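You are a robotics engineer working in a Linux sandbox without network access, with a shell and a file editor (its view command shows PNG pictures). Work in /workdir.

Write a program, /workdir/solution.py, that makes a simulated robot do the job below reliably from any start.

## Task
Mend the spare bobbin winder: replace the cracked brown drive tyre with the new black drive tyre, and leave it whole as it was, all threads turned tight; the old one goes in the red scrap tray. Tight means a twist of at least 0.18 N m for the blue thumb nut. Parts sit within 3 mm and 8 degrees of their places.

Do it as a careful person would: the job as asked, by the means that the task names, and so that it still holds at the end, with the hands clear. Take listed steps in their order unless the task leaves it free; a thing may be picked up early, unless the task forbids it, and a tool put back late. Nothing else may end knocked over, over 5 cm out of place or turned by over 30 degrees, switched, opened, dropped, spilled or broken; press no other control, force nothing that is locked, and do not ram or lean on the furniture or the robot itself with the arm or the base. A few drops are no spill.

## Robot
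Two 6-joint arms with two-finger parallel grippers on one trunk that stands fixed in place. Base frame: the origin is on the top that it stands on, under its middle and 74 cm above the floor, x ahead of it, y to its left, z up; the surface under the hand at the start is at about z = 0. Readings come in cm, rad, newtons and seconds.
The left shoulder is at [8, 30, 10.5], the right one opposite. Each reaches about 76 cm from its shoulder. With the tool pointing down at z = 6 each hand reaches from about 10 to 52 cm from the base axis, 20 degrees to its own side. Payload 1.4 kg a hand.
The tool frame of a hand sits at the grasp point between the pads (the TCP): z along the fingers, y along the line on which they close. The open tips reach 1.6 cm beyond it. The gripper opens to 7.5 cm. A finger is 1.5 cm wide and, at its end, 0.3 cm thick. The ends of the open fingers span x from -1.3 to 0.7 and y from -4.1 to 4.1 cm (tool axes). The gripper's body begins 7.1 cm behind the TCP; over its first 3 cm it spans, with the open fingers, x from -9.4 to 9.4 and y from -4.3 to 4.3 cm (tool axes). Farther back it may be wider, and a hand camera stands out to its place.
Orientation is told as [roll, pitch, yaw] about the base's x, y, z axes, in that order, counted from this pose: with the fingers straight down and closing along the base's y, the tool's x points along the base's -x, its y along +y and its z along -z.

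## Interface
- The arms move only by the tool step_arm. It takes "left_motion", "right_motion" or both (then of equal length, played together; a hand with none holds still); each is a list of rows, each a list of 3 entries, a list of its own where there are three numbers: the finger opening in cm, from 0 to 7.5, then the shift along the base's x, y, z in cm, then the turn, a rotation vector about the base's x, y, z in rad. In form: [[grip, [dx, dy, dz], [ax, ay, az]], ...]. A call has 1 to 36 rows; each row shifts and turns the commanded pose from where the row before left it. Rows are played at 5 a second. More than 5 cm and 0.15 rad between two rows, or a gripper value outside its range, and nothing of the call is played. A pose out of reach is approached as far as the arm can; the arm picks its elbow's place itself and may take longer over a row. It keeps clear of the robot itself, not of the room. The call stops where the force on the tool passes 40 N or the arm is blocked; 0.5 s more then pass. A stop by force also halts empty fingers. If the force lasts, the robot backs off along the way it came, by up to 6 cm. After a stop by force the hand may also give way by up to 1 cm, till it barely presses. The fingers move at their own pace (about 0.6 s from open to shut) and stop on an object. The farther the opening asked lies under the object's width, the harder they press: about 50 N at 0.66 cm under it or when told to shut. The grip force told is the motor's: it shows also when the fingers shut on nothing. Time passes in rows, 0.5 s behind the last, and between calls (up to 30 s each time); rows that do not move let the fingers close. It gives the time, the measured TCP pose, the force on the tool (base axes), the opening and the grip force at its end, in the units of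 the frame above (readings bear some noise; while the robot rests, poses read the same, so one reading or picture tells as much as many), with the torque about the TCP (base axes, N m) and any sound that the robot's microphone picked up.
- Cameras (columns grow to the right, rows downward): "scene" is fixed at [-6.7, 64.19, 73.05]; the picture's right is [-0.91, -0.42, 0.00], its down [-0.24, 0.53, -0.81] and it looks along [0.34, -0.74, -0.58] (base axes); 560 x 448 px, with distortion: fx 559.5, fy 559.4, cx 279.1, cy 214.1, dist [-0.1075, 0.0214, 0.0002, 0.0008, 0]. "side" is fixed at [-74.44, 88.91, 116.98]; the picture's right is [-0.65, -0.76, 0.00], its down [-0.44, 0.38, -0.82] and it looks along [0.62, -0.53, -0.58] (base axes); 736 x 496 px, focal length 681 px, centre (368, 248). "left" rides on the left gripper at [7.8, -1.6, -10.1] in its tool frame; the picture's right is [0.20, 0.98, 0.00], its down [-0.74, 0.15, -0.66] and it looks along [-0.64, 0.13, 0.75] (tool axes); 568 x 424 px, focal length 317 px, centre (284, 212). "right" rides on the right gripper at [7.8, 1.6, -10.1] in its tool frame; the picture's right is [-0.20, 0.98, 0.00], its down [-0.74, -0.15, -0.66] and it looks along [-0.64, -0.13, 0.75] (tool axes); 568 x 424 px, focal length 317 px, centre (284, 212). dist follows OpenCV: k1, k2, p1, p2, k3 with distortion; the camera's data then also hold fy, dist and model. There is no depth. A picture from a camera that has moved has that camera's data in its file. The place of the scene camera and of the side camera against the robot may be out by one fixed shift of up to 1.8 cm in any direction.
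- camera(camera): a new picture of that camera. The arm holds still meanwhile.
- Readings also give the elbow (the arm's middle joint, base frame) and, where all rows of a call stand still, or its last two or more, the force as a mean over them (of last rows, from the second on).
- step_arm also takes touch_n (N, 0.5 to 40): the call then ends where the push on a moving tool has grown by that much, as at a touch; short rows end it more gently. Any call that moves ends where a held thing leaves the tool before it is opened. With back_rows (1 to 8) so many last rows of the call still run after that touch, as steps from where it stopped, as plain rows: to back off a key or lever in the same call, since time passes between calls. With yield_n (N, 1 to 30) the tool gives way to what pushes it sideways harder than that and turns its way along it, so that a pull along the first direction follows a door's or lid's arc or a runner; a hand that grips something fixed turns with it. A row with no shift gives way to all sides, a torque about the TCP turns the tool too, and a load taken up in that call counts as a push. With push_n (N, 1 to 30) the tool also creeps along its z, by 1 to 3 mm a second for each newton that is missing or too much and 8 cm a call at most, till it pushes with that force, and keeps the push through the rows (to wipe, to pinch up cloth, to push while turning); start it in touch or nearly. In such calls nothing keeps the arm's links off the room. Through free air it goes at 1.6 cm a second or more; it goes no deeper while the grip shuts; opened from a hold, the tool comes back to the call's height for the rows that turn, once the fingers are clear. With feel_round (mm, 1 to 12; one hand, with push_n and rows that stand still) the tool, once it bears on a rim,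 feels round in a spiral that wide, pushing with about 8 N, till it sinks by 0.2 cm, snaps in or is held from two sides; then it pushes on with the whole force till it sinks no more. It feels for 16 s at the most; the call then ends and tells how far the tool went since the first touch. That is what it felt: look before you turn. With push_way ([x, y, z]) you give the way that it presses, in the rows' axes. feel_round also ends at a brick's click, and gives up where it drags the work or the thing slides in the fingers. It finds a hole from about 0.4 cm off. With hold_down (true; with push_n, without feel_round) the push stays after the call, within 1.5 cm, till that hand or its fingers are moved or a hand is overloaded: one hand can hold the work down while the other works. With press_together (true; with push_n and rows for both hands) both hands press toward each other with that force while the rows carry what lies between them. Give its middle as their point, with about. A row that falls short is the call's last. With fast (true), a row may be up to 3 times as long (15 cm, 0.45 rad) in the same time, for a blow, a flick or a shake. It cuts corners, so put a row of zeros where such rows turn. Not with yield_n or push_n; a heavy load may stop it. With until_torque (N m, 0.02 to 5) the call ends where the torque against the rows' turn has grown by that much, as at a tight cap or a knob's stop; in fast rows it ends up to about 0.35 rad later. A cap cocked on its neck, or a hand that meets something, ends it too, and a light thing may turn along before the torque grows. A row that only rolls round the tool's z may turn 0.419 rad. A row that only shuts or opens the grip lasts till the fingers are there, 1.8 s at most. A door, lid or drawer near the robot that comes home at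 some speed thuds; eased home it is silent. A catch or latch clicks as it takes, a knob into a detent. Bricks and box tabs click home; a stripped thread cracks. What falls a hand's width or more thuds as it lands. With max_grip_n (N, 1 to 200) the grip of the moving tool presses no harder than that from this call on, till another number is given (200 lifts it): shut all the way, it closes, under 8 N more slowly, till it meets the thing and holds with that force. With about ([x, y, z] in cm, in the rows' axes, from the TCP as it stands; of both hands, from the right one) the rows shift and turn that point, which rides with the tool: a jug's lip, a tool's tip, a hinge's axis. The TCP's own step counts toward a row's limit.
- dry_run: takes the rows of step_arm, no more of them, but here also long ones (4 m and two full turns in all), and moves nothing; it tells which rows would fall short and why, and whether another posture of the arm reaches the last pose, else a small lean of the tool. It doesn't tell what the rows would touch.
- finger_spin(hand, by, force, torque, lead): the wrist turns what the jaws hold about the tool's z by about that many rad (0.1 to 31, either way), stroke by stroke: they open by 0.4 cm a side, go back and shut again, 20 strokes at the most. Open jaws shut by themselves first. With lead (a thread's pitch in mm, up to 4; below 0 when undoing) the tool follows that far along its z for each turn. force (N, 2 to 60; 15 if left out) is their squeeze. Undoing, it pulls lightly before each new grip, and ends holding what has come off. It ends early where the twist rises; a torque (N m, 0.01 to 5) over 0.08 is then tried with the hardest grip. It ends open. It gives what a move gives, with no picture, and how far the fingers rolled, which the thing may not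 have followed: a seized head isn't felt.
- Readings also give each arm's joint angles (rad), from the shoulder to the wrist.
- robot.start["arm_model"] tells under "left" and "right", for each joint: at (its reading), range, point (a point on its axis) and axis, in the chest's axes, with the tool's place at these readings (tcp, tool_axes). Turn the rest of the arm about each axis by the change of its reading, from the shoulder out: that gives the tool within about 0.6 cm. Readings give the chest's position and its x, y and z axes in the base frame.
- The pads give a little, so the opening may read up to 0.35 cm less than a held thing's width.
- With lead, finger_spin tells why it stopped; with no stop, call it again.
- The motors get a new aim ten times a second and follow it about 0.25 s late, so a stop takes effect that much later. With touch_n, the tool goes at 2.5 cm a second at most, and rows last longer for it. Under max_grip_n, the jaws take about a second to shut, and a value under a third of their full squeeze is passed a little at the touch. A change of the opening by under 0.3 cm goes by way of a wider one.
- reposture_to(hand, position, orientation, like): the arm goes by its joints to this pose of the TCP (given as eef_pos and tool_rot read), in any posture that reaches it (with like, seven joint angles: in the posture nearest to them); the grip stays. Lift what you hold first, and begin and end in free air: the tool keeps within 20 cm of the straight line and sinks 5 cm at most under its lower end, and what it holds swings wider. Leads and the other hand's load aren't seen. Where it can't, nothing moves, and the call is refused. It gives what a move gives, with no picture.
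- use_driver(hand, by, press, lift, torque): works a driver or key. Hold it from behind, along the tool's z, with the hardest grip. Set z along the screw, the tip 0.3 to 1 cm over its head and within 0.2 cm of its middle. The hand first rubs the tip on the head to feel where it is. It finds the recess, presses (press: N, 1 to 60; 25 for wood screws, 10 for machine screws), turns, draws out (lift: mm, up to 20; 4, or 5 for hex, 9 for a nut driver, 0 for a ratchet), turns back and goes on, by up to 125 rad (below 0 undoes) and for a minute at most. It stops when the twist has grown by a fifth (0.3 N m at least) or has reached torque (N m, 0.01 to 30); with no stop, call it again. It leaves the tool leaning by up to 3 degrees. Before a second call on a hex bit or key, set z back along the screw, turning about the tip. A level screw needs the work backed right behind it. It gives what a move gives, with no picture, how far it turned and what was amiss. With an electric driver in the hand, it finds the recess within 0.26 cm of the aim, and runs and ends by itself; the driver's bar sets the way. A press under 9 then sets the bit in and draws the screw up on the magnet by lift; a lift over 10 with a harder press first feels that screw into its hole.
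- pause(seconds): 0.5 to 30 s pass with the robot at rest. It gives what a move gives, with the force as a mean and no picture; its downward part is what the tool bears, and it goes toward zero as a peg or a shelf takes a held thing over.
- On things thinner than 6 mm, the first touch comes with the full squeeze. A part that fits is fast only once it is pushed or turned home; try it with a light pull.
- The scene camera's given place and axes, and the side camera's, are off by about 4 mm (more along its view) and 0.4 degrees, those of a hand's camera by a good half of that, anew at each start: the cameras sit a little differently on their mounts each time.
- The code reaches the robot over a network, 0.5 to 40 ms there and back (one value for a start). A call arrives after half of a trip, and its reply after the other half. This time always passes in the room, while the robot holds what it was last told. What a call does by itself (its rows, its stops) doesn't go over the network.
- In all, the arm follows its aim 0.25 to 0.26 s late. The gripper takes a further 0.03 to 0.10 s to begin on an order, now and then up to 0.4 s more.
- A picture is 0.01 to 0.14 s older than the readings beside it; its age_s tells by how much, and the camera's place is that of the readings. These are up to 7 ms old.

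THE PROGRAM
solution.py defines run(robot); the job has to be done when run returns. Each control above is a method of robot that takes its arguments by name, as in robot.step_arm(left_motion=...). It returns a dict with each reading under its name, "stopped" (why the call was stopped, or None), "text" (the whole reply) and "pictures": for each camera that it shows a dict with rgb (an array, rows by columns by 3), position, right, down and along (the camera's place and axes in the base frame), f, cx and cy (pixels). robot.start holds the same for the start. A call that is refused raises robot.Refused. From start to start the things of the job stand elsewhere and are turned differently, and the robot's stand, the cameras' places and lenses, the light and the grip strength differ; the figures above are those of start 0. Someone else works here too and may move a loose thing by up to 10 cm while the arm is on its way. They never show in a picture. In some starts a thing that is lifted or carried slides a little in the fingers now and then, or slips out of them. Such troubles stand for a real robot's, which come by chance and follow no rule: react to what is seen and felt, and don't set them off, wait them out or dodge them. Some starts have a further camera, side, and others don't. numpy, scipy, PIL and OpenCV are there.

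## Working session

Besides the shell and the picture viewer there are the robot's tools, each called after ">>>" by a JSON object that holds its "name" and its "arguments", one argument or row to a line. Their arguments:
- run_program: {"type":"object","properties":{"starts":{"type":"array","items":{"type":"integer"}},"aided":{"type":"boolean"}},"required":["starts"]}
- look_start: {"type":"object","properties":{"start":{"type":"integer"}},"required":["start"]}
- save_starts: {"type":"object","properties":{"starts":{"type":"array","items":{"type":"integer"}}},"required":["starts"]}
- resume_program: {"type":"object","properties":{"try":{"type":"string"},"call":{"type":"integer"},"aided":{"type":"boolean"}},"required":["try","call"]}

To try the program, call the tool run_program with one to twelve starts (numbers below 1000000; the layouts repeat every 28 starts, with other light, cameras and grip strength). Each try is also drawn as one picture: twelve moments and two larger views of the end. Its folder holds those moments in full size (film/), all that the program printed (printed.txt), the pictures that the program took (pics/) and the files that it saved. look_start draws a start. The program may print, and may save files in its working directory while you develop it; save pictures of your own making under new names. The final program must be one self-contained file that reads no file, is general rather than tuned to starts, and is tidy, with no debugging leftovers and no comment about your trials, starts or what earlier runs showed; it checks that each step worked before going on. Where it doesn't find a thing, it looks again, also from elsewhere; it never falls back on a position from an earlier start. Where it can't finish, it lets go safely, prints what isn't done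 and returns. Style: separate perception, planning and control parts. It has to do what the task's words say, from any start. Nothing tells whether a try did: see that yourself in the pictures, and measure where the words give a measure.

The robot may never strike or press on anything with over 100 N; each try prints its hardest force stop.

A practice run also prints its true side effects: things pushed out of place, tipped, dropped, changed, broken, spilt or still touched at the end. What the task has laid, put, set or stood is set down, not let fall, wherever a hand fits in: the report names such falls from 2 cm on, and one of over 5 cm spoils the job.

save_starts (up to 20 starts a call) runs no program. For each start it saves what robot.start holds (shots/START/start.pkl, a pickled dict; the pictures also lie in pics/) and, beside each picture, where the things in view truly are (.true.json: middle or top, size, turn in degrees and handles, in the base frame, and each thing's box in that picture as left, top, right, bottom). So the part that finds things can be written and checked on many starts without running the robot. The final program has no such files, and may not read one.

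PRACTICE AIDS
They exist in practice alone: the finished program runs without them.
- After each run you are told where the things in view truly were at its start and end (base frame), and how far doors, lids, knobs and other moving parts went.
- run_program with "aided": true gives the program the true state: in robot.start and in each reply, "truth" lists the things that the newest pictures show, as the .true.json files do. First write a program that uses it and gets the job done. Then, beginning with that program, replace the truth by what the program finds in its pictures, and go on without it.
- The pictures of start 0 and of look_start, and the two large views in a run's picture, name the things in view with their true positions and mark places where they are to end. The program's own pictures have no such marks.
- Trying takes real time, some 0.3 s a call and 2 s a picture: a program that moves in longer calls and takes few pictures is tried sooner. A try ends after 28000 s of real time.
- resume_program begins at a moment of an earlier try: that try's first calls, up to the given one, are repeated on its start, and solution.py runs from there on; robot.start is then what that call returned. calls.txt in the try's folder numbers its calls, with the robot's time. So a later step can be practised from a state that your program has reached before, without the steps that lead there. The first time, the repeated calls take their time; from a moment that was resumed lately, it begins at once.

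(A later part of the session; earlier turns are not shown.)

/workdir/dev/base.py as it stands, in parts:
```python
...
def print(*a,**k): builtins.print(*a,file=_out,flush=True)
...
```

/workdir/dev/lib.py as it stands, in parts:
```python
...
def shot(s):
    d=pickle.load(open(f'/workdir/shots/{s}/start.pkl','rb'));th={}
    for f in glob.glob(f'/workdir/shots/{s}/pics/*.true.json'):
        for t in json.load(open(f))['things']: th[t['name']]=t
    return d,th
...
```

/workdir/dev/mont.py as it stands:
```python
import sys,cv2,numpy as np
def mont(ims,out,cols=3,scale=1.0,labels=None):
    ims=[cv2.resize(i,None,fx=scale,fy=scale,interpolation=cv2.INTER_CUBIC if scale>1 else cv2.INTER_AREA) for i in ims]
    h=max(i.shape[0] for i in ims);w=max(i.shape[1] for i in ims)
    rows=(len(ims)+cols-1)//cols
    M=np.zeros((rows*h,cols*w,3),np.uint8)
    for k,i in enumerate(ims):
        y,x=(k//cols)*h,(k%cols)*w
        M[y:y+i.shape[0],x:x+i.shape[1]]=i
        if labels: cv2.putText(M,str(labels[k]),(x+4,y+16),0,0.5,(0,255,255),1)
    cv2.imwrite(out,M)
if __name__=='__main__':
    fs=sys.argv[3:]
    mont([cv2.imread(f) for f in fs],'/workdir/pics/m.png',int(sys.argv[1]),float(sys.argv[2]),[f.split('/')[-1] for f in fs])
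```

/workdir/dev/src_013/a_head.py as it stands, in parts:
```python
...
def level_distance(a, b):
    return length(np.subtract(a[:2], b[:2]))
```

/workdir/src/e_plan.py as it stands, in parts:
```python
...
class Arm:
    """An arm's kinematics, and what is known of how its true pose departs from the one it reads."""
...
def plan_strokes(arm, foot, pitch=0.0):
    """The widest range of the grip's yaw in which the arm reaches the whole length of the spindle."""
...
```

```bash
cd /workdir && for f in dev/ed.py dev/build.sh dev/tail.py dev/lib.py dev/t_acq.py dev/x_drop.py dev/tr.sh dev/ov.py; do echo "=== $f"; cat $f; done; ls runs | tail -5; ls dev
```

```text
=== dev/ed.py
def sub(f,a,b,n=1):
    f='/workdir/src/'+f+'.py'; s=open(f).read(); assert s.count(a)>=1,(f,a); assert n==0 or s.count(a)==1,('many',f,a); open(f,'w').write(s.replace(a,b))
def between(f,a,b,new):
    f='/workdir/src/'+f+'.py'; s=open(f).read(); assert s.count(a)==1,(f,a,s.count(a)); i=s.index(a); j=s.index(b,i+1) if b else len(s); open(f,'w').write(s[:i]+new+s[j:])
=== dev/build.sh
#!/bin/bash
cd /workdir; cat src/*.py > solution.py; [ "$1" = final ] || cat dev/tail.py >> solution.py; [ -n "$2" ] && cat $2 >> solution.py; python -m py_compile solution.py && wc -l solution.py
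=== dev/tail.py


# ---------------- DEV ONLY ----------------
import pickle as _pickle, time as _time, traceback as _tb, inspect as _inspect
_T=open('trace.txt','w'); _LOG=[]; _S=dict(n=0,depth=0,truth={},clock=0,pic=None,t0=_time.time())
def _f(x):
    if isinstance(x,Pose): return f"<{x.p[0]:.2f},{x.p[1]:.2f},{x.p[2]:.2f} y{x.yaw:.2f} a{x.axis[0]:.3f},{x.axis[1]:.3f}{'' if x.axis[2]>0 else ' DOWN'}>"
    if isinstance(x,Fit): return f"{_f(x.pose)}q{x.quality:.2f}n{x.samples}"
    if isinstance(x,Part): return x.name.split()[-1] if 'tyre' not in x.name else x.colour
    if isinstance(x,Held): return _f(x.part)+_f(x.pose)
    if isinstance(x,Hand): return x.side[0].upper()
    if isinstance(x,(bool,np.bool_,int,str)) or x is None: return str(x)
    if isinstance(x,(float,np.floating)): return f"{x:.2f}"
    if isinstance(x,np.ndarray): return '['+','.join(f'{v:.2f}' for v in x.ravel())+']' if x.size<=7 else '_'
    if isinstance(x,(tuple,list)) and len(x)<=4: return '('+','.join(_f(v) for v in x)+')'
    return '_'
def _w(s): _T.write(f"{_S['n']:4d} {' '*_S['depth']}{s}\n"); _T.flush()
def _traced(fn,name,enter):
    def g(*a,**k):
        args=' '.join(s for s in map(_f,a) if s!='_' and '(_' not in s and s!='()')
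        if enter: _w(f"> {name} {args}")
        _S['depth']+=enter; t=_time.process_time()
        try: r=fn(*a,**k)
        except Setback as e:
            if not getattr(e,'told',0): e.told=1; _w(f"! SETBACK in {name}: {e}")
            raise
        finally: _S['depth']-=enter
        t=_time.process_time()-t
        if not enter: _w(f"= {name} {args} -> {_f(r)}"+(f' [{t:.1f}s]' if t>0.5 else ''))
        elif r is not None and _f(r)!='_': _w(f"< {name} {_f(r)}")
        if not enter and a and isinstance(a[0],View):
            v=a[0]; _LOG.append(dict(kind=name,n=v._n,cam=v._cam,camera=(v.camera.p,v.camera.R),tool=v.tool and (v.tool.p,v.tool.R),opening=v.fingers and v.fingers.opening,args=_plain(a[1:]),result=_plain(r),truth=dict(_S['truth'])))
        return r
    return g
def _plain(x):
    if isinstance(x,Pose): return ('Pose',x.p,x.R)
    if isinstance(x,Fit): return ('Fit',_plain(x.pose),x.quality,x.samples)
    if isinstance(x,Held): return ('Held',_plain(x.part),_plain(x.pose))
    if isinstance(x,(Part,Turned,Block)): return ('Name',([k for k,v in globals().items() if v is x and k.isupper()] or ['None'])[0])
    if isinstance(x,dict): return ('Dict',[(_plain(k),_plain(v)) for k,v in x.items()])
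    if isinstance(x,(list,tuple)): return [_plain(v) for v in x]
    return x if isinstance(x,(np.ndarray,float,int,str,np.floating,bool,np.bool_)) else None
_vi=View.__init__
def _vinit(self,picture,*a,**k): _vi(self,picture,*a,**k); self._n=picture.get('_n',0); self._cam=picture.get('_cam')
View.__init__=_vinit
for _n,_v in list(globals().items()):
    if _inspect.isfunction(_v) and _n.split('_')[0] in ('track','acquire','spot','height','read','judge') and _n!='read_pixels' or _n in ('plan_parking','lies_in_tray'): globals()[_n]=_traced(_v,_n,0)
for _c in [Hand]+[globals()[k] for k in ('Scout','Fitter','Carrier','NutDriver','Job') if k in globals()]:
    for _n,_v in list(vars(_c).items()):
        if _inspect.isfunction(_v) and _n[0]!='_' and not _inspect.isgeneratorfunction(_v) and _n not in ('reading','picture','look','play','split','steps_through','unload','holding_at','holding_level','holding_on_axis','yaw_range','strokes','holds_on_spindle','choose_worker','other','route','reaches','parking_spot','spindle_feet','likely_places','take_hold','leave_on_spindle','brief','let_go','nearest_hand','note_bare_mat','on_axis','take_bearings','spindle_yaw','follow','push','nudge','relax','set_opening','grasp_for','withdraw','held_height','watch_winder'): setattr(_c,_n,_traced(_v,_n,1))
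_SHORT={'spare winder body':'W','black drive tyre':'new','clamp plate':'pl','brass collar':'co','blue thumb nut':'nut','cracked brown drive tyre':'old','scrap tray':'tray'}
class _Proxy:
    def __init__(s,r): s._r=r; s.start=r.start; s.Refused=r.Refused; s._truth(r.start)
    def _truth(s,r):
        out=''
        for t in r.get('truth') or []:
            k=_SHORT.get(t['name'])
            if k:
                v=(t.get('centre') or t.get('top'),t.get('yaw'),t.get('tilt'))
                if _S['truth'].get(k)!=v: out+=f" {k}{v[0]}y{v[1]}t{v[2]}".replace(', ',',')
                _S['truth'][k]=v
        if out: _w('TRUE'+out)
    def __getattr__(s,name):
        def call(**k):
            t0=_time.time(); c0=_S['clock']; r=getattr(s._r,name)(**k); _LOG.append(dict(kind='time',n=_S['n']+1,name=name,real=_time.time()-t0,sim=r.get('clock',c0)-c0)); _S['n']+=1; _S['clock']=r.get('clock',_S['clock'])
            for c,p in (r.get('pictures') or {}).items(): p['_n']=_S['n']; p['_cam']=c
            if name=='step_arm':
                side='left' if 'left_motion' in k else 'right'; rows=k[side+'_motion']; g=lambda n: np.array(r[f'{side}_{n}'],float)
                opts={a:b for a,b in k.items() if 'motion' not in a}
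                extra=[l for l in r['text'].split('\n') if not l.startswith(('left_','right_','clock','chest','left joints','right joints'))]
                _w(f". {side[0].upper()} {len(rows)}r g{rows[0][0]:.1f} d{_f(np.sum([x[1] for x in rows],0))} r{_f(np.sum([x[2] for x in rows],0))} {opts or ''} -> {_f(g('eef_pos'))} {_f(g('tool_rot'))} F{np.round(g('contact_force')).astype(int).tolist()} T{_f(g('wrist_torque'))} w{float(g('gripper_width')):.2f}/{float(g('grip_force')):.0f} {'STOP '+str(r['stopped']) if r['stopped'] else ''} {' '.join(extra)[:200] if not r['stopped'] or len(extra)>1 else ''}")
                _LOG.append(dict(kind='step',n=_S['n'],side=side,rows=rows,opts=opts,reply={a:b for a,b in r.items() if a not in('pictures','truth')}))
            if name=='dry_run' and 'fall short' in r['text']: _w('. dry '+r['text'][20:150])
            s._truth(r); return r
        return call
_run=run
def run(robot):
    try: _run(_Proxy(robot))
    except Exception: e=_tb.format_exc(); _w(e); print(e[-300:])
    _pickle.dump(_LOG,open('log.pkl','wb')); print('calls',_S['n'],'clock',round(_S['clock']),'real',round(_time.time()-_S['t0']))
=== dev/lib.py
import glob,pickle,sys,json,time
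sys.path.insert(0,'/workdir/dev')
from mont import mont
exec(''.join(open(f).read() for f in sorted(glob.glob('/workdir/src/*.py'))))
np.set_printoptions(suppress=True,precision=2,linewidth=200)
def runlog(n): return pickle.load(open(glob.glob(f'/workdir/runs/{n}*')[0]+'/log.pkl','rb'))
def toolpose(s,c): return Pose(s[c+'_eef_pos'],Rotation.from_euler('xyz',s[c+'_tool_rot']).as_matrix()@TOOL_DOWN)
def oldview(e,mount=Pose()):
    tag,c,r=e;s=r['state'];return View(r['pictures'][c],toolpose(s,c),s[c+'_gripper_width'],mount)
def draw(view,items,S=3,crop=None,gamma=0.8):
    im=(255*(view.rgb[:,:,::-1]/255)**gamma).astype(np.uint8)
    im=cv2.resize(im,None,fx=S,fy=S,interpolation=cv2.INTER_CUBIC)
    for k,(model,pose,covers) in enumerate(items):
        o=Outline(view,model,pose,covers)
        for u in o.pixels: cv2.circle(im,tuple(np.round(((u+.5)*S-.5)*16).astype(int).tolist()),12,[(0,0,255),(0,255,255),(255,0,255)][k%3],-1,cv2.LINE_AA,4)
    if crop: x0,y0,x1,y1=crop;im=im[int(y0*S):int(y1*S),int(x0*S):int(x1*S)]
    return im
def shot(s):
    d=pickle.load(open(f'/workdir/shots/{s}/start.pkl','rb'));th={}
    for f in glob.glob(f'/workdir/shots/{s}/pics/*.true.json'):
        for t in json.load(open(f))['things']: th[t['name']]=t
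    return d,th
def unplain(x):
    if isinstance(x,tuple) and x and isinstance(x[0],str):
        if x[0]=='Pose': return Pose(x[1],x[2])
        if x[0]=='Fit': return Fit(unplain(x[1]),x[2],x[3])
        if x[0]=='Held': return Held(unplain(x[1]),unplain(x[2]),0)
        if x[0]=='Name': return globals().get(x[1])
        if x[0]=='Dict': return {unplain(k):unplain(v) for k,v in x[1]}
    if isinstance(x,list): return [unplain(v) for v in x]
    return x
class Run:
    def __init__(s,n):
        a=str(n).split('.'); s.dir=glob.glob(f'/workdir/runs/{int(a[0]):03d}_'+('start'+a[1] if len(a)>1 else '*'))[0]; s.log=pickle.load(open(s.dir+'/log.pkl','rb'))
        calls=[int(l.split()[0]) for l in open(s.dir+'/calls.txt') if l.split()[-1]=='camera']
        files=[f for f in sorted(glob.glob(s.dir+'/pics/*.png'),key=lambda f:int(f.split('/')[-1].split('_')[0])) if '/000_' not in f]
        if len(calls)!=len(files): print('count mismatch',len(calls),len(files))
        s.files=dict(zip(calls,files))
    def events(s,kind=None,n=None): return [e for e in s.log if e['kind'] not in ('step','time') and (kind is None or e['kind']==kind) and (n is None or e['n']==n)]
    def image(s,n): return cv2.imread(s.files[n])
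    def view(s,e):
        if not isinstance(e,dict): e=s.events(n=e)[0]
        f=s.files[e['n']]; p=json.load(open(f[:-4]+'.json')); p['rgb']=cv2.imread(f)[:,:,::-1]
        v=View(p,e['tool'] and Pose(*e['tool']),e['opening']); v.camera=Pose(*e['camera']); return v
    def items(s,n):
        out=[]
        v=s.view(n)
        for e in s.events(n=n):
            a,r=unplain(e['args']),unplain(e['result']); fix=v.camera@Pose(*e['camera']).inverse()
            if r is None: continue
            if e['kind']=='track': out.append((a[0],fix@r.pose,a[4] if len(a)>4 else ()))
            if e['kind']=='track_held': out.append(([(a[0].part.shape,Pose())],v.tool@GRIP@r.pose,()))
            if e['kind']=='acquire_part': out.append(([(a[0].shape,Pose())],fix@r,()))
            if e['kind']=='acquire_winder': out.append((winder_model(a[0]),fix@r.pose,()))
            if e['kind']=='height_on_spindle': out.append(([(a[0].shape,Pose())],fix@a[1]@raised(r[0]),()))
        return v,out
    def overlay(s,n,S=3,half=80,plain=False):
        if not s.events(n=n): return cv2.resize(s.image(n),None,fx=2*half*S/568,fy=2*half*S/568,interpolation=cv2.INTER_AREA)
        v,items=s.items(n)
        if not items or half>200: return draw(v,items,S)
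        m,p,_=items[0]; c=v.project(p.at((0,0,6.5 if len(m)>1 else 0.3)))
        c=np.clip(c,half,np.array(v.rgb.shape[1::-1])-half)
        return draw(v,[] if plain else items,S,(c[0]-half,c[1]-half,c[0]+half,c[1]+half))
=== dev/t_acq.py
exec(open('/workdir/dev/lib.py').read())
# re-run acquire_part on logged pictures; compare with truth tilt and the logged result
KEY={NUT:'nut',COLLAR:'co',PLATE:'pl',OLD_TYRE:'old',NEW_TYRE:'new'}
_fal=fit_any_lean; last=[]
def fit_any_lean(*a): f=_fal(*a); last.append(f); return f
bad=0;tot=0
for d in sorted(sum([glob.glob(f'/workdir/runs/{a}') for a in sys.argv[2:]],[])):
    nm=d.split('/')[-1]; r=Run(f"{int(nm[:3])}.{nm[9:]}"); b=Bench()
    for e in r.log:
        if e['kind'] in('track','acquire_winder'):
            res=unplain(e['result'])
            if res.quality>.6 and res.samples>200: b.winder=upright(np.r_[res.pose.p[:2],1.2],res.pose.yaw)
        if e['kind']!='acquire_part': continue
        part,near,within=unplain(e['args'])[:3]; old=unplain(e['result']); T=e['truth']; t=T[KEY[part]]
        odd=(t[2] or 0)%180>8 or t[0][2]>2.4 or old is None or level_distance(old.p,t[0])>2 or '126' in nm
        if sys.argv[1]=='odd' and not odd: continue
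        b.stack={p:p.seat for p,k in KEY.items() if k in T and T[k][0][2]>5.9 and p is not part}
        v=r.view(e).past(b.covers); last.clear(); t0=time.time(); p=acquire_part(v,part,near,within); tot+=1
        tilt=p and np.degrees(angle_between(p.axis,UP))
        if odd or p is None or length(p.p-old.p)>.15 or abs(tilt-t[2]%180)>8:
            print(nm[:3],nm[9:],e['n'],KEY[part],'true',t[0],t[2],'old',old and old.p.round(1),'new',p and (p.at(part.middle).round(1),round(tilt),p.axis.round(1)),[(round(float(f.quality),2),f.samples) for f in last],f'{time.time()-t0:.1f}s')
print(tot)
=== dev/x_drop.py


# experiment: the fingers open by themselves during some carries
_D=dict(n=0,rng=None,seen=set())
_play=Hand.play
def _dplay(self,steps,**o):
    steps=list(steps)
    if _D['rng'] is None: _D['rng']=np.random.default_rng(int(np.asarray(self.robot.start['pictures']['scene']['rgb']).sum()))
    rng=_D['rng']
    if self.held and not o and len(steps)>5 and length(np.sum(steps,0)[:2])>5 and _D['n']<3 and self.held.part not in _D['seen'] and rng.random()<0.3:
        _D['n']+=1; _D['seen'].add(self.held.part); k=int(rng.integers(1,len(steps)-1))
        _w(f"DROP {_f(self.held.part)} at row {k}/{len(steps)}")
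        rows=[[0.0 if i<k else 7.5,np.round(s[:3],2).tolist(),np.round(s[3:],3).tolist()] for i,s in enumerate(steps[:k+1])][:36]
        self.robot.step_arm(**{f"{self.side}_motion":rows}); self.robot.step_arm(**{f"{self.side}_motion":[[7.5,[0,0,0],[0,0,0]]]*4})
        self.reply=self.robot.step_arm(**{f"{self.side}_motion":[[7.5,[0,0,0],[0,0,0]]]}); self.lead=np.zeros(6)
        part,self.held=self.held.part,None; self.set_opening(part.width+part.gap)
        raise Missing(part,self.pose.p,"slipped out of the fingers")
    return _play(self,steps,**o)
Hand.play=_dplay
=== dev/tr.sh
#!/bin/bash
# tr.sh run.start from to [steps]
D=$(printf '/workdir/runs/%03d_start%s' ${1%.*} ${1#*.})
awk -v a=$2 -v b=$3 '$1>=a && $1<=b' $D/trace.txt | { if [ -z "$4" ]; then grep -v '^ *[0-9]* *\. '; else cat; fi; } | sed -E 's/= track <.*-> /T /; s/= track_held .*-> /H /; s/= height_on_spindle ([a-z]*).*-> /h \1 /; s/ a-?0.000,-?0.000//g; s/([^0-9])0\./\1./g' | tr -s ' ' | cut -c1-${W:-170}
=== dev/ov.py
exec(open('/workdir/dev/lib.py').read())
# ov.py cols S half run:n run:n ...   (n followed by p: no overlay)
cols,S,half=int(sys.argv[1]),float(sys.argv[2]),int(sys.argv[3]); ims=[]; R={}
for a in sys.argv[4:]:
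    r,n=a.split(':'); r=R.setdefault(r,None) or Run(r); k=int(n.rstrip('p')); k=min(r.files,key=lambda c:abs(c-k))
    ims.append(r.overlay(k,S,half,n.endswith('p')))
mont(ims,'/workdir/pics/m.png',cols,1.0,sys.argv[4:])
013_start120
013_start125
013_start126
013_start130
013_start132
base.py
build.sh
e1.py
e2.py
e3.py
e4.py
ed.py
fcal.py
lib.py
mont.py
ov.py
ov1.py
rcal.py
scal.py
show.py
src_008
src_013
t_acq.py
t_col.py
t_feel.py
t_find.py
t_held.py
t_joint.py
t_lead.py
t_nut.py
t_plan.py
t_tau.py
t_tyre.py
t_w.py
tail.py
tr.sh
wcal.py
x_drop.py
x_dry.py
x_noside.py
```

```bash
cd /workdir && ls runs/013_start120/pics | head -5; python - <<'E'
import cv2,glob,numpy as np
a=[cv2.imread(f) for f in sorted(glob.glob('runs/013_start120/pics/000_s*.png'))]
h=max(x.shape[0] for x in a)
cv2.imwrite('pics/m.png',np.hstack([cv2.copyMakeBorder(x,0,h-x.shape[0],0,0,0) for x in a]))
E
cat dev/t_plan.py; cat dev/t_nut.py
```

```text
000_left.json
000_left.png
000_right.json
000_right.png
000_scene.json
exec(open('/workdir/dev/lib.py').read())
from types import SimpleNamespace as NS
ims=[]
for s in range(28):
    d,th=shot(s); arms=[Arm(d['arm_model'][k],np.array(d['chest position'])) for k in('left','right')]
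    b=Bench(); b.winder=upright(np.r_[th['blue thumb nut']['centre'][:2],1.2],np.radians(th['spare winder body']['yaw'])); T=th['scrap tray']
    b.tray=upright(np.r_[T['top'][:2],1.2],np.radians(T['yaw']))
    v=View(d['pictures']['scene']); n=spot_part(v,NUT,9.1,cells_near(CELLS.mean((0,1)),24)); v.camera=v.camera.shifted(b.on_spindle(7.9).p-n[0][1])
    b.bare_mat|=from_above(v,'green',MAT_TOP)[1]
    t=th['black drive tyre']; a=np.radians(t['tilt']); ax=np.array([-np.sin(a),0,np.cos(a)])
    b.loose[NEW_TYRE]=upright(np.array(t['centre'])-0.6*ax,0,ax)
    w=sorted(range(2),key=lambda i:abs(level_distance(arms[i].base,b.winder.p)-33))[0]
    hands=[NS(arm=a) for a in arms]; c=Carrier(NS(bench=b,hands=hands))
    f=lambda g: ' - ' if not g else f'{g[0][0]:.1f}'
    out=f"{s} {[round(x[0],2) for x in n]} {[round(x[0],2) for x in spot_part(v,NEW_TYRE,MAT_TOP,mat_region(b.bare_mat,6))]} {'LR'[w]} tray {f(plan_laying(arms[w],OLD_TYRE,b.tray.at(TRAY_FLOOR*UP),b.obstacles()))} |"; t0=time.time()
    for p in (NUT,COLLAR,PLATE,OLD_TYRE):
        del b.stack[p]; sp=c.parking_spot(p,hands if p is OLD_TYRE else [hands[w]])
        if sp is not None: b.loose[p]=Pose(sp)
        else: out+=' NONE'
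    for p in b.loose: out+=' '+f(plan_picking(b,arms[w],p))+('/'+f(plan_picking(b,arms[1-w],p)) if p.shape is TYRE_SHAPE else '')
    print(out,round(time.time()-t0))
    px=v.project(np.dstack([CELLS,np.full(CELLS.shape[:2],1.2)])).astype(np.float32)
    im=cv2.remap(np.ascontiguousarray(v.rgb[:,:,::-1]),px,None,cv2.INTER_LINEAR)
    for p,q in b.loose.items(): cv2.circle(im,(int((q.p[1]+45)/CELL),int(q.p[0]/CELL)),int(p.shape.radius/CELL),(0,255,255),1)
    ims.append(np.ascontiguousarray(im[20:180,20:230][::-1,::-1]))
mont(ims,'/workdir/pics/m.png',7,1.0,[str(i) for i in range(28)])
exec(open('/workdir/dev/lib.py').read())
import pickle,glob
allerr=[]
for f in sorted(glob.glob('/workdir/runs/01[123]*/log.pkl')):
    L=pickle.load(open(f,'rb')); H={e['n']:e for e in L if e['kind']=='track_held'}; errs=[]
    for e in L:
        if e['kind']=='track' and e['n'] in H and unplain(H[e['n']]['args'])[0].part is NUT and len(e['args'][0])>1:
            h=unplain(H[e['n']]['result']).pose; w=unplain(e['result']).pose
            z=w.local((Pose(*e['tool'])@GRIP).at(h.p))[2]; errs.append(z-(e['truth']['nut'][0][2]-2.0))
    j=max((e['reply'][e['side']+'_joint angles'][4],e['n']) for e in L if e['kind']=='step' and e['n']>20 and e['reply'][e['side']+'_gripper_width']<7)
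    allerr+=errs
    if errs: print(f[14:-8],np.round([np.mean(errs),np.min(errs),np.max(errs)],2),j)
print(np.mean(allerr),np.std(allerr))
```

View /workdir/pics/m.png

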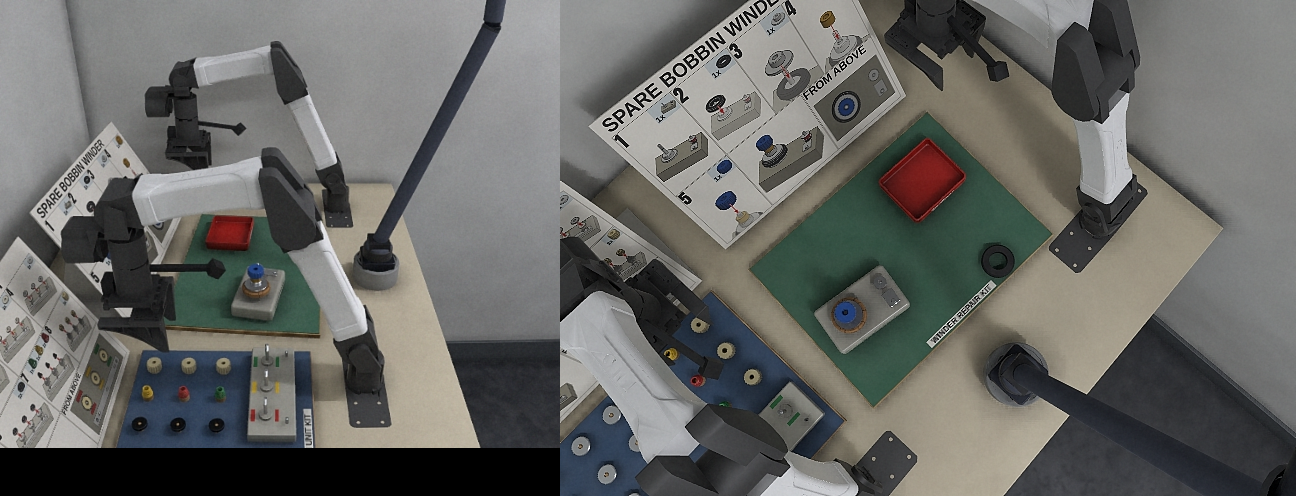

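```bash
cd /workdir && grep -n "is_loose\|SETBACK" runs/013_start130/trace.txt | head -20; python - <<'E'
exec(open('/workdir/dev/lib.py').read())
for s in range(28):
    d,th=shot(s); arms=[Arm(d['arm_model'][k],np.array(d['chest position'])) for k in('left','right')]
    foot=np.r_[th['blue thumb nut']['centre'][:2],1.2]; out=f"{s} {foot[:2]}"
    for a in arms:
        out+=f" | d{level_distance(a.base,foot):.0f}"
        for l in (-0.08,0,0.08):
            a.lean=np.array([0,l,0]); r=[]
            for m in (0.07,0.11):
                JOINT_MARGIN=m; r.append(np.ptp(plan_strokes(a,foot)))
            out+=f" {r[0]:.1f}/{r[1]:.1f}"
    print(out)
print(arms[0].ranges)
E
```

```text
170:  77      > is_loose 
174:  79      < is_loose False
206:  91      > is_loose 
210:  93      < is_loose False
226:  99      > is_loose 
231: 101      < is_loose False
247: 107      > is_loose 
252: 109      < is_loose False
269: 115      > is_loose 
274: 117      < is_loose False
285: 121        ! SETBACK in measure: the blue thumb nut isn't on the spindle
303: 125     ! SETBACK in measure: the blue thumb nut isn't on the spindle
414: 175       ! SETBACK in travel: the brass collar slipped out of the fingers
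432: 179     ! SETBACK in measure: the brass collar isn't on the spindle
619: 267       ! SETBACK in travel: the cracked brown tyre slipped out of the fingers
637: 271     ! SETBACK in measure: the cracked brown tyre isn't on the spindle
1054: 465       ! SETBACK in travel: the blue thumb nut slipped out of the fingers
1072: 469     ! SETBACK in measure: the blue thumb nut isn't on the spindle
1116: 493       ! SETBACK in pick_up: the fingers didn't get round the blue thumb nut
1204: 530     > is_loose 
0 [33.5 -6. ] | d45 0.0/0.0 1.2/0.8 2.8/2.4 | d36 2.6/2.2 3.4/3.2 3.4/3.4
1 [24.4  9.5] | d28 3.4/3.0 3.4/3.4 3.4/3.4 | d44 0.0/0.0 2.0/1.6 3.2/2.8
2 [37.1  5.5] | d40 2.0/1.6 3.0/2.6 3.4/3.4 | d47 0.0/0.0 0.0/0.0 2.0/1.8
3 [21.   5.6] | d29 3.4/3.0 3.4/3.4 3.4/3.4 | d39 2.2/1.8 3.2/2.8 3.4/3.4
4 [23.8  6.7] | d29 3.4/3.0 3.4/3.4 3.4/3.4 | d41 1.6/1.2 2.8/2.4 3.4/3.4
5 [27.8 11.1] | d29 3.4/3.0 3.4/3.4 3.4/3.4 | d47 0.0/0.0 0.0/0.0 2.4/2.0
6 [35.9 -5.8] | d47 0.0/0.0 0.0/0.0 2.2/2.0 | d38 2.2/1.8 3.2/2.8 3.4/3.4
7 [30.8  4. ] | d36 2.6/2.2 3.4/3.2 3.4/3.4 | d42 1.0/0.2 2.4/2.2 3.4/3.2
8 [25.8 11. ] | d27 3.4/3.0 3.4/3.4 3.4/3.4 | d46 0.0/0.0 1.2/0.6 2.6/2.4
9 [36.3 -5.6] | d47 0.0/0.0 0.0/0.0 2.2/2.0 | d39 2.0/1.8 3.0/2.8 3.4/3.4
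10 [37.8  7. ] | d39 2.0/1.6 3.0/2.8 3.4/3.4 | d49 0.0/0.0 0.0/0.0 1.0/0.4
11 [20.2  8.4] | d26 3.4/3.0 3.4/3.4 3.4/3.4 | d41 1.6/1.0 2.8/2.4 3.4/3.4
12 [28.1  5.5] | d33 3.0/2.6 3.4/3.4 3.4/3.4 | d42 1.2/0.6 2.4/2.2 3.4/3.2
13 [30.9  5.3] | d35 2.8/2.4 3.4/3.2 3.4/3.4 | d43 0.0/0.0 2.2/1.8 3.2/3.0
14 [23.6  5.7] | d30 3.2/3.0 3.4/3.4 3.4/3.4 | d40 1.8/1.4 3.0/2.6 3.4/3.4
15 [25.9 -1.9] | d38 2.4/2.0 3.4/3.0 3.4/3.4 | d34 2.8/2.4 3.4/3.4 3.4/3.4
16 [35.8  4. ] | d40 2.0/1.6 3.0/2.6 3.4/3.4 | d45 0.0/0.0 1.4/0.8 2.8/2.4
17 [27.8  2.1] | d35 2.8/2.4 3.4/3.2 3.4/3.4 | d39 2.2/1.8 3.2/2.8 3.4/3.4
18 [38.7  6.1] | d41 1.6/1.2 2.8/2.4 3.4/3.4 | d49 0.0/0.0 0.0/0.0 1.0/0.6
19 [30.   4.9] | d35 2.8/2.4 3.4/3.4 3.4/3.4 | d42 0.8/0.0 2.4/2.0 3.4/3.2
20 [33.  11.9] | d33 3.0/2.8 3.4/3.4 3.4/3.4 | d50 0.0/0.0 0.0/0.0 0.0/0.0
21 [28.   6.4] | d32 3.0/2.8 3.4/3.4 3.4/3.4 | d43 0.8/0.0 2.4/2.0 3.4/3.2
22 [37.7  5.2] | d40 1.8/1.4 2.8/2.6 3.4/3.4 | d47 0.0/0.0 0.0/0.0 2.0/1.6
23 [33.4  5. ] | d37 2.4/2.0 3.4/3.0 3.4/3.4 | d44 0.0/0.0 1.6/1.3 3.0/2.6
24 [36.9  8.5] | d38 2.4/2.0 3.2/3.0 3.4/3.4 | d49 0.0/0.0 0.0/0.0 0.0/0.0
25 [34.4  4.1] | d38 2.2/1.8 3.2/2.8 3.4/3.4 | d44 0.0/0.0 1.8/1.4 3.0/2.6
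26 [27.8  5.9] | d32 3.0/2.8 3.4/3.4 3.4/3.4 | d42 1.2/0.4 2.4/2.2 3.4/3.2
27 [31.4  4.5] | d36 2.6/2.2 3.4/3.2 3.4/3.4 | d43 0.6/0.0 2.2/2.0 3.4/3.0
[[-2.58  3.02]
 [-1.54  2.06]
 [ 0.03  3.05]
 [-1.54  1.54]
 [ 0.03  3.11]
 [-2.06  2.06]]
```

```bash
cd /workdir && W=230 dev/tr.sh 13.130 104 121 s; python - <<'E'
import pickle
L=pickle.load(open('/workdir/runs/013_start130/log.pkl','rb'))
for e in L:
    if e['kind']=='step' and 104<=e['n']<=119: print(e['n'],e['reply'][e['side']+'_joint angles'])
E
```

```text
 104 . L 27r g5.4 d[.01,.94,-.45] r[-.06,-.16,-3.28] -> [38.32,6.20,11.90] [.03,-.27,-2.25] F[-3, 2, -1] T[.02,-.03,.03] w5.44/0 
 104 > measure nut
 105 T <38.14,5.82,1.24 y-2.24 a-.004,-.007>q.69n534
 105 h nut (8.58,.76)
 105 < measure 8.58
 105 > close_on L nut <38.10,5.74,9.78 y-2.24> 30.00
 106 . L 1r g.0 d[.00,.00,.00] r[.00,.00,.00] {'max_grip_n': 30.0} -> [38.37,6.13,11.93] [.04,-.27,-2.26] F[-2, 1, 0] T[.04,.01,.03] w3.08/27 
 106 > screw L 3.30
 107 . L 27r g.0 d[-.50,-.86,.12] r[-.00,.14,3.30] -> [38.24,5.15,12.05] [-.02,-.20,1.05] F[-3, 3, -2] T[-.36,-.35,-.03] w3.08/26 
 107 TRUE nut[38.7,6.1,10.6]y137.0t0
 107 < screw True
 107 > is_loose 
 108 . L 1r g.0 d[.34,-.08,.28] r[.00,-.01,-.01] -> [38.34,5.13,12.11] [-.02,-.20,1.04] F[-1, 1, -2] T[-.24,-.30,.04] w3.08/26 
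 108 TRUE pl[38.7,6.0,7.3]y-131.0t0 co[38.7,6.0,8.6]y-131.0t0 nut[38.7,6.0,10.6]y137.0t1
 109 . L 1r g.0 d[.14,-.11,.54] r[.01,.01,.00] -> [38.41,5.05,12.16] [.00,-.20,1.04] F[-3, 3, -6] T[-.17,-.31,.05] w3.08/26 
 109 TRUE W[37.3,4.4,5.6]y-131.0t1 pl[38.8,6.0,7.4]y-131.0t1 co[38.8,6.0,8.6]y-131.0t1 nut[38.8,5.9,10.7]y137.0t1 old[38.7,6.0,6.1]y-131.0t1
 109 < is_loose False
 109 > regrip 0
 110 . L 1r g.0 d[.03,.01,-.43] r[.01,.01,-.00] -> [38.42,5.03,12.12] [.01,-.20,1.03] F[-6, 5, -1] T[-.27,-.37,.09] w3.08/27 
 110 TRUE W[37.3,4.4,5.6]y-131.0t2 pl[38.8,6.0,7.4]y-131.0t2 co[38.8,5.9,8.6]y-131.0t2 nut[38.8,5.9,10.7]y137.0t2 old[38.8,6.0,6.1]y-131.0t2
 111 . L 1r g5.5 d[.00,.00,.00] r[.00,.00,.00] -> [38.55,4.94,12.26] [.00,-.20,1.03] F[-1, 0, -1] T[-.05,-.04,-.02] w5.47/0 
 111 TRUE W[37.2,4.4,5.6]y-131.0t0 pl[38.7,6.1,7.3]y-131.0t0 co[38.7,6.1,8.6]y-131.0t0 nut[38.7,6.1,10.6]y136.0t0 old[38.7,6.1,6.0]y-131.0t0
 112 . L 27r g5.5 d[.06,.99,-.46] r[-.06,-.12,-3.29] -> [38.43,6.15,11.95] [.03,-.26,-2.25] F[-3, 1, 0] T[.01,.02,.01] w5.47/0 
 112 > measure nut
 113 T <38.08,5.72,1.24 y-2.25 a.003,-.005>q.70n540
 113 h nut (8.63,.79)
 113 < measure 8.63
 113 > close_on L nut <38.11,5.67,9.83 y-2.25> 30.00
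 114 . L 1r g.0 d[.00,.00,.00] r[.00,.00,.00] {'max_grip_n': 30.0} -> [38.44,6.15,11.98] [.03,-.26,-2.26] F[-1, 2, 1] T[-.04,-.09,.02] w3.11/26 
 114 > screw L 3.30
 115 . L 27r g.0 d[-.63,-.98,.12] r[.01,.13,3.30] -> [37.83,5.18,12.16] [.00,-.20,1.04] F[-3, 2, -2] T[.01,-.04,.01] w3.10/26 
 115 TRUE nut[38.2,6.1,10.8]y-35.0t3
 115 < screw True
 115 > is_loose 
 116 . L 1r g.0 d[-.02,.12,.34] r[.01,-.00,-.01] -> [37.73,5.25,12.49] [.01,-.21,1.04] F[-2, 2, 0] T[.01,.00,.00] w3.10/27 
 116 TRUE nut[38.1,6.2,11.1]y-35.0t3
 117 . L 1r g.0 d[-.03,.02,.81] r[.01,.01,.00] -> [37.83,5.17,12.81] [-.00,-.20,1.04] F[-3, 1, -2] T[.02,-.04,-.02] w3.10/26 left hand out of reach, approached as far as the arm can: row 1 (row 1: joint 4 at its end (1 is at the s
 117 TRUE nut[38.2,6.1,11.4]y-35.0t2
 117 < is_loose False
 117 > regrip 0
 118 . L 1r g.0 d[.00,.00,.00] r[.00,.00,.00] -> [37.83,5.16,12.81] [-.00,-.20,1.04] F[-2, 1, -1] T[-.04,-.03,-.02] w3.10/26 
 118 TRUE nut[38.3,6.1,11.4]y-35.0t2
 119 . L 1r g5.5 d[.00,.00,.00] r[.00,.00,.00] -> [37.96,5.05,12.86] [-.01,-.20,1.04] F[-2, 1, -2] T[-.05,-.08,-.05] w5.51/0 
 119 TRUE nut[31.7,7.7,2.8]y-135.0t71
 120 . L 26r g5.5 d[.62,.82,-.42] r[-.04,-.10,-3.19] -> [38.31,6.04,12.33] [.03,-.26,-2.15] F[-2, 2, -2] T[.00,.00,.03] w5.51/0 
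 120 TRUE nut[30.4,8.7,2.0]y-150.0t0
 120 > measure nut
 121 T <38.20,5.73,1.24 y-2.24 a-.004,-.000>q.71n550
 121 h nut (8.04,.00)
 121 ! SETBACK in measure: the blue thumb nut isn't on the spindle
 121 > recover nut
 121 > find_winder 
 121 > sight_winder L [38.16,5.72,1.20]
 121 > look_at [38.16,5.72,7.20] 7.00 L
 121 > travel L <37.84,5.96,14.20 y-.65>
104 [0.63, 0.489, 0.0, 1.215, 1.419, 1.3, -1.614]
106 [0.63, 0.49, 0.0, 1.211, 1.421, 1.3, -1.621]
107 [0.634, 0.524, 0.0, 1.157, 1.459, 1.772, 1.676]
108 [0.634, 0.532, 0.0, 1.141, 1.47, 1.773, 1.676]
109 [0.634, 0.564, 0.0, 1.091, 1.511, 1.773, 1.676]
110 [0.634, 0.569, 0.0, 1.084, 1.515, 1.773, 1.67]
111 [0.632, 0.569, 0.0, 1.079, 1.513, 1.773, 1.669]
112 [0.632, 0.492, 0.0, 1.21, 1.419, 1.309, -1.613]
114 [0.632, 0.496, 0.0, 1.203, 1.426, 1.309, -1.618]
115 [0.639, 0.536, 0.0, 1.136, 1.494, 1.772, 1.682]
116 [0.641, 0.536, 0.0, 1.122, 1.511, 1.775, 1.682]
117 [0.639, 0.536, 0.0, 1.11, 1.515, 1.773, 1.682]
118 [0.639, 0.536, 0.0, 1.11, 1.515, 1.773, 1.682]
119 [0.641, 0.539, 0.0, 1.101, 1.517, 1.775, 1.682]
```

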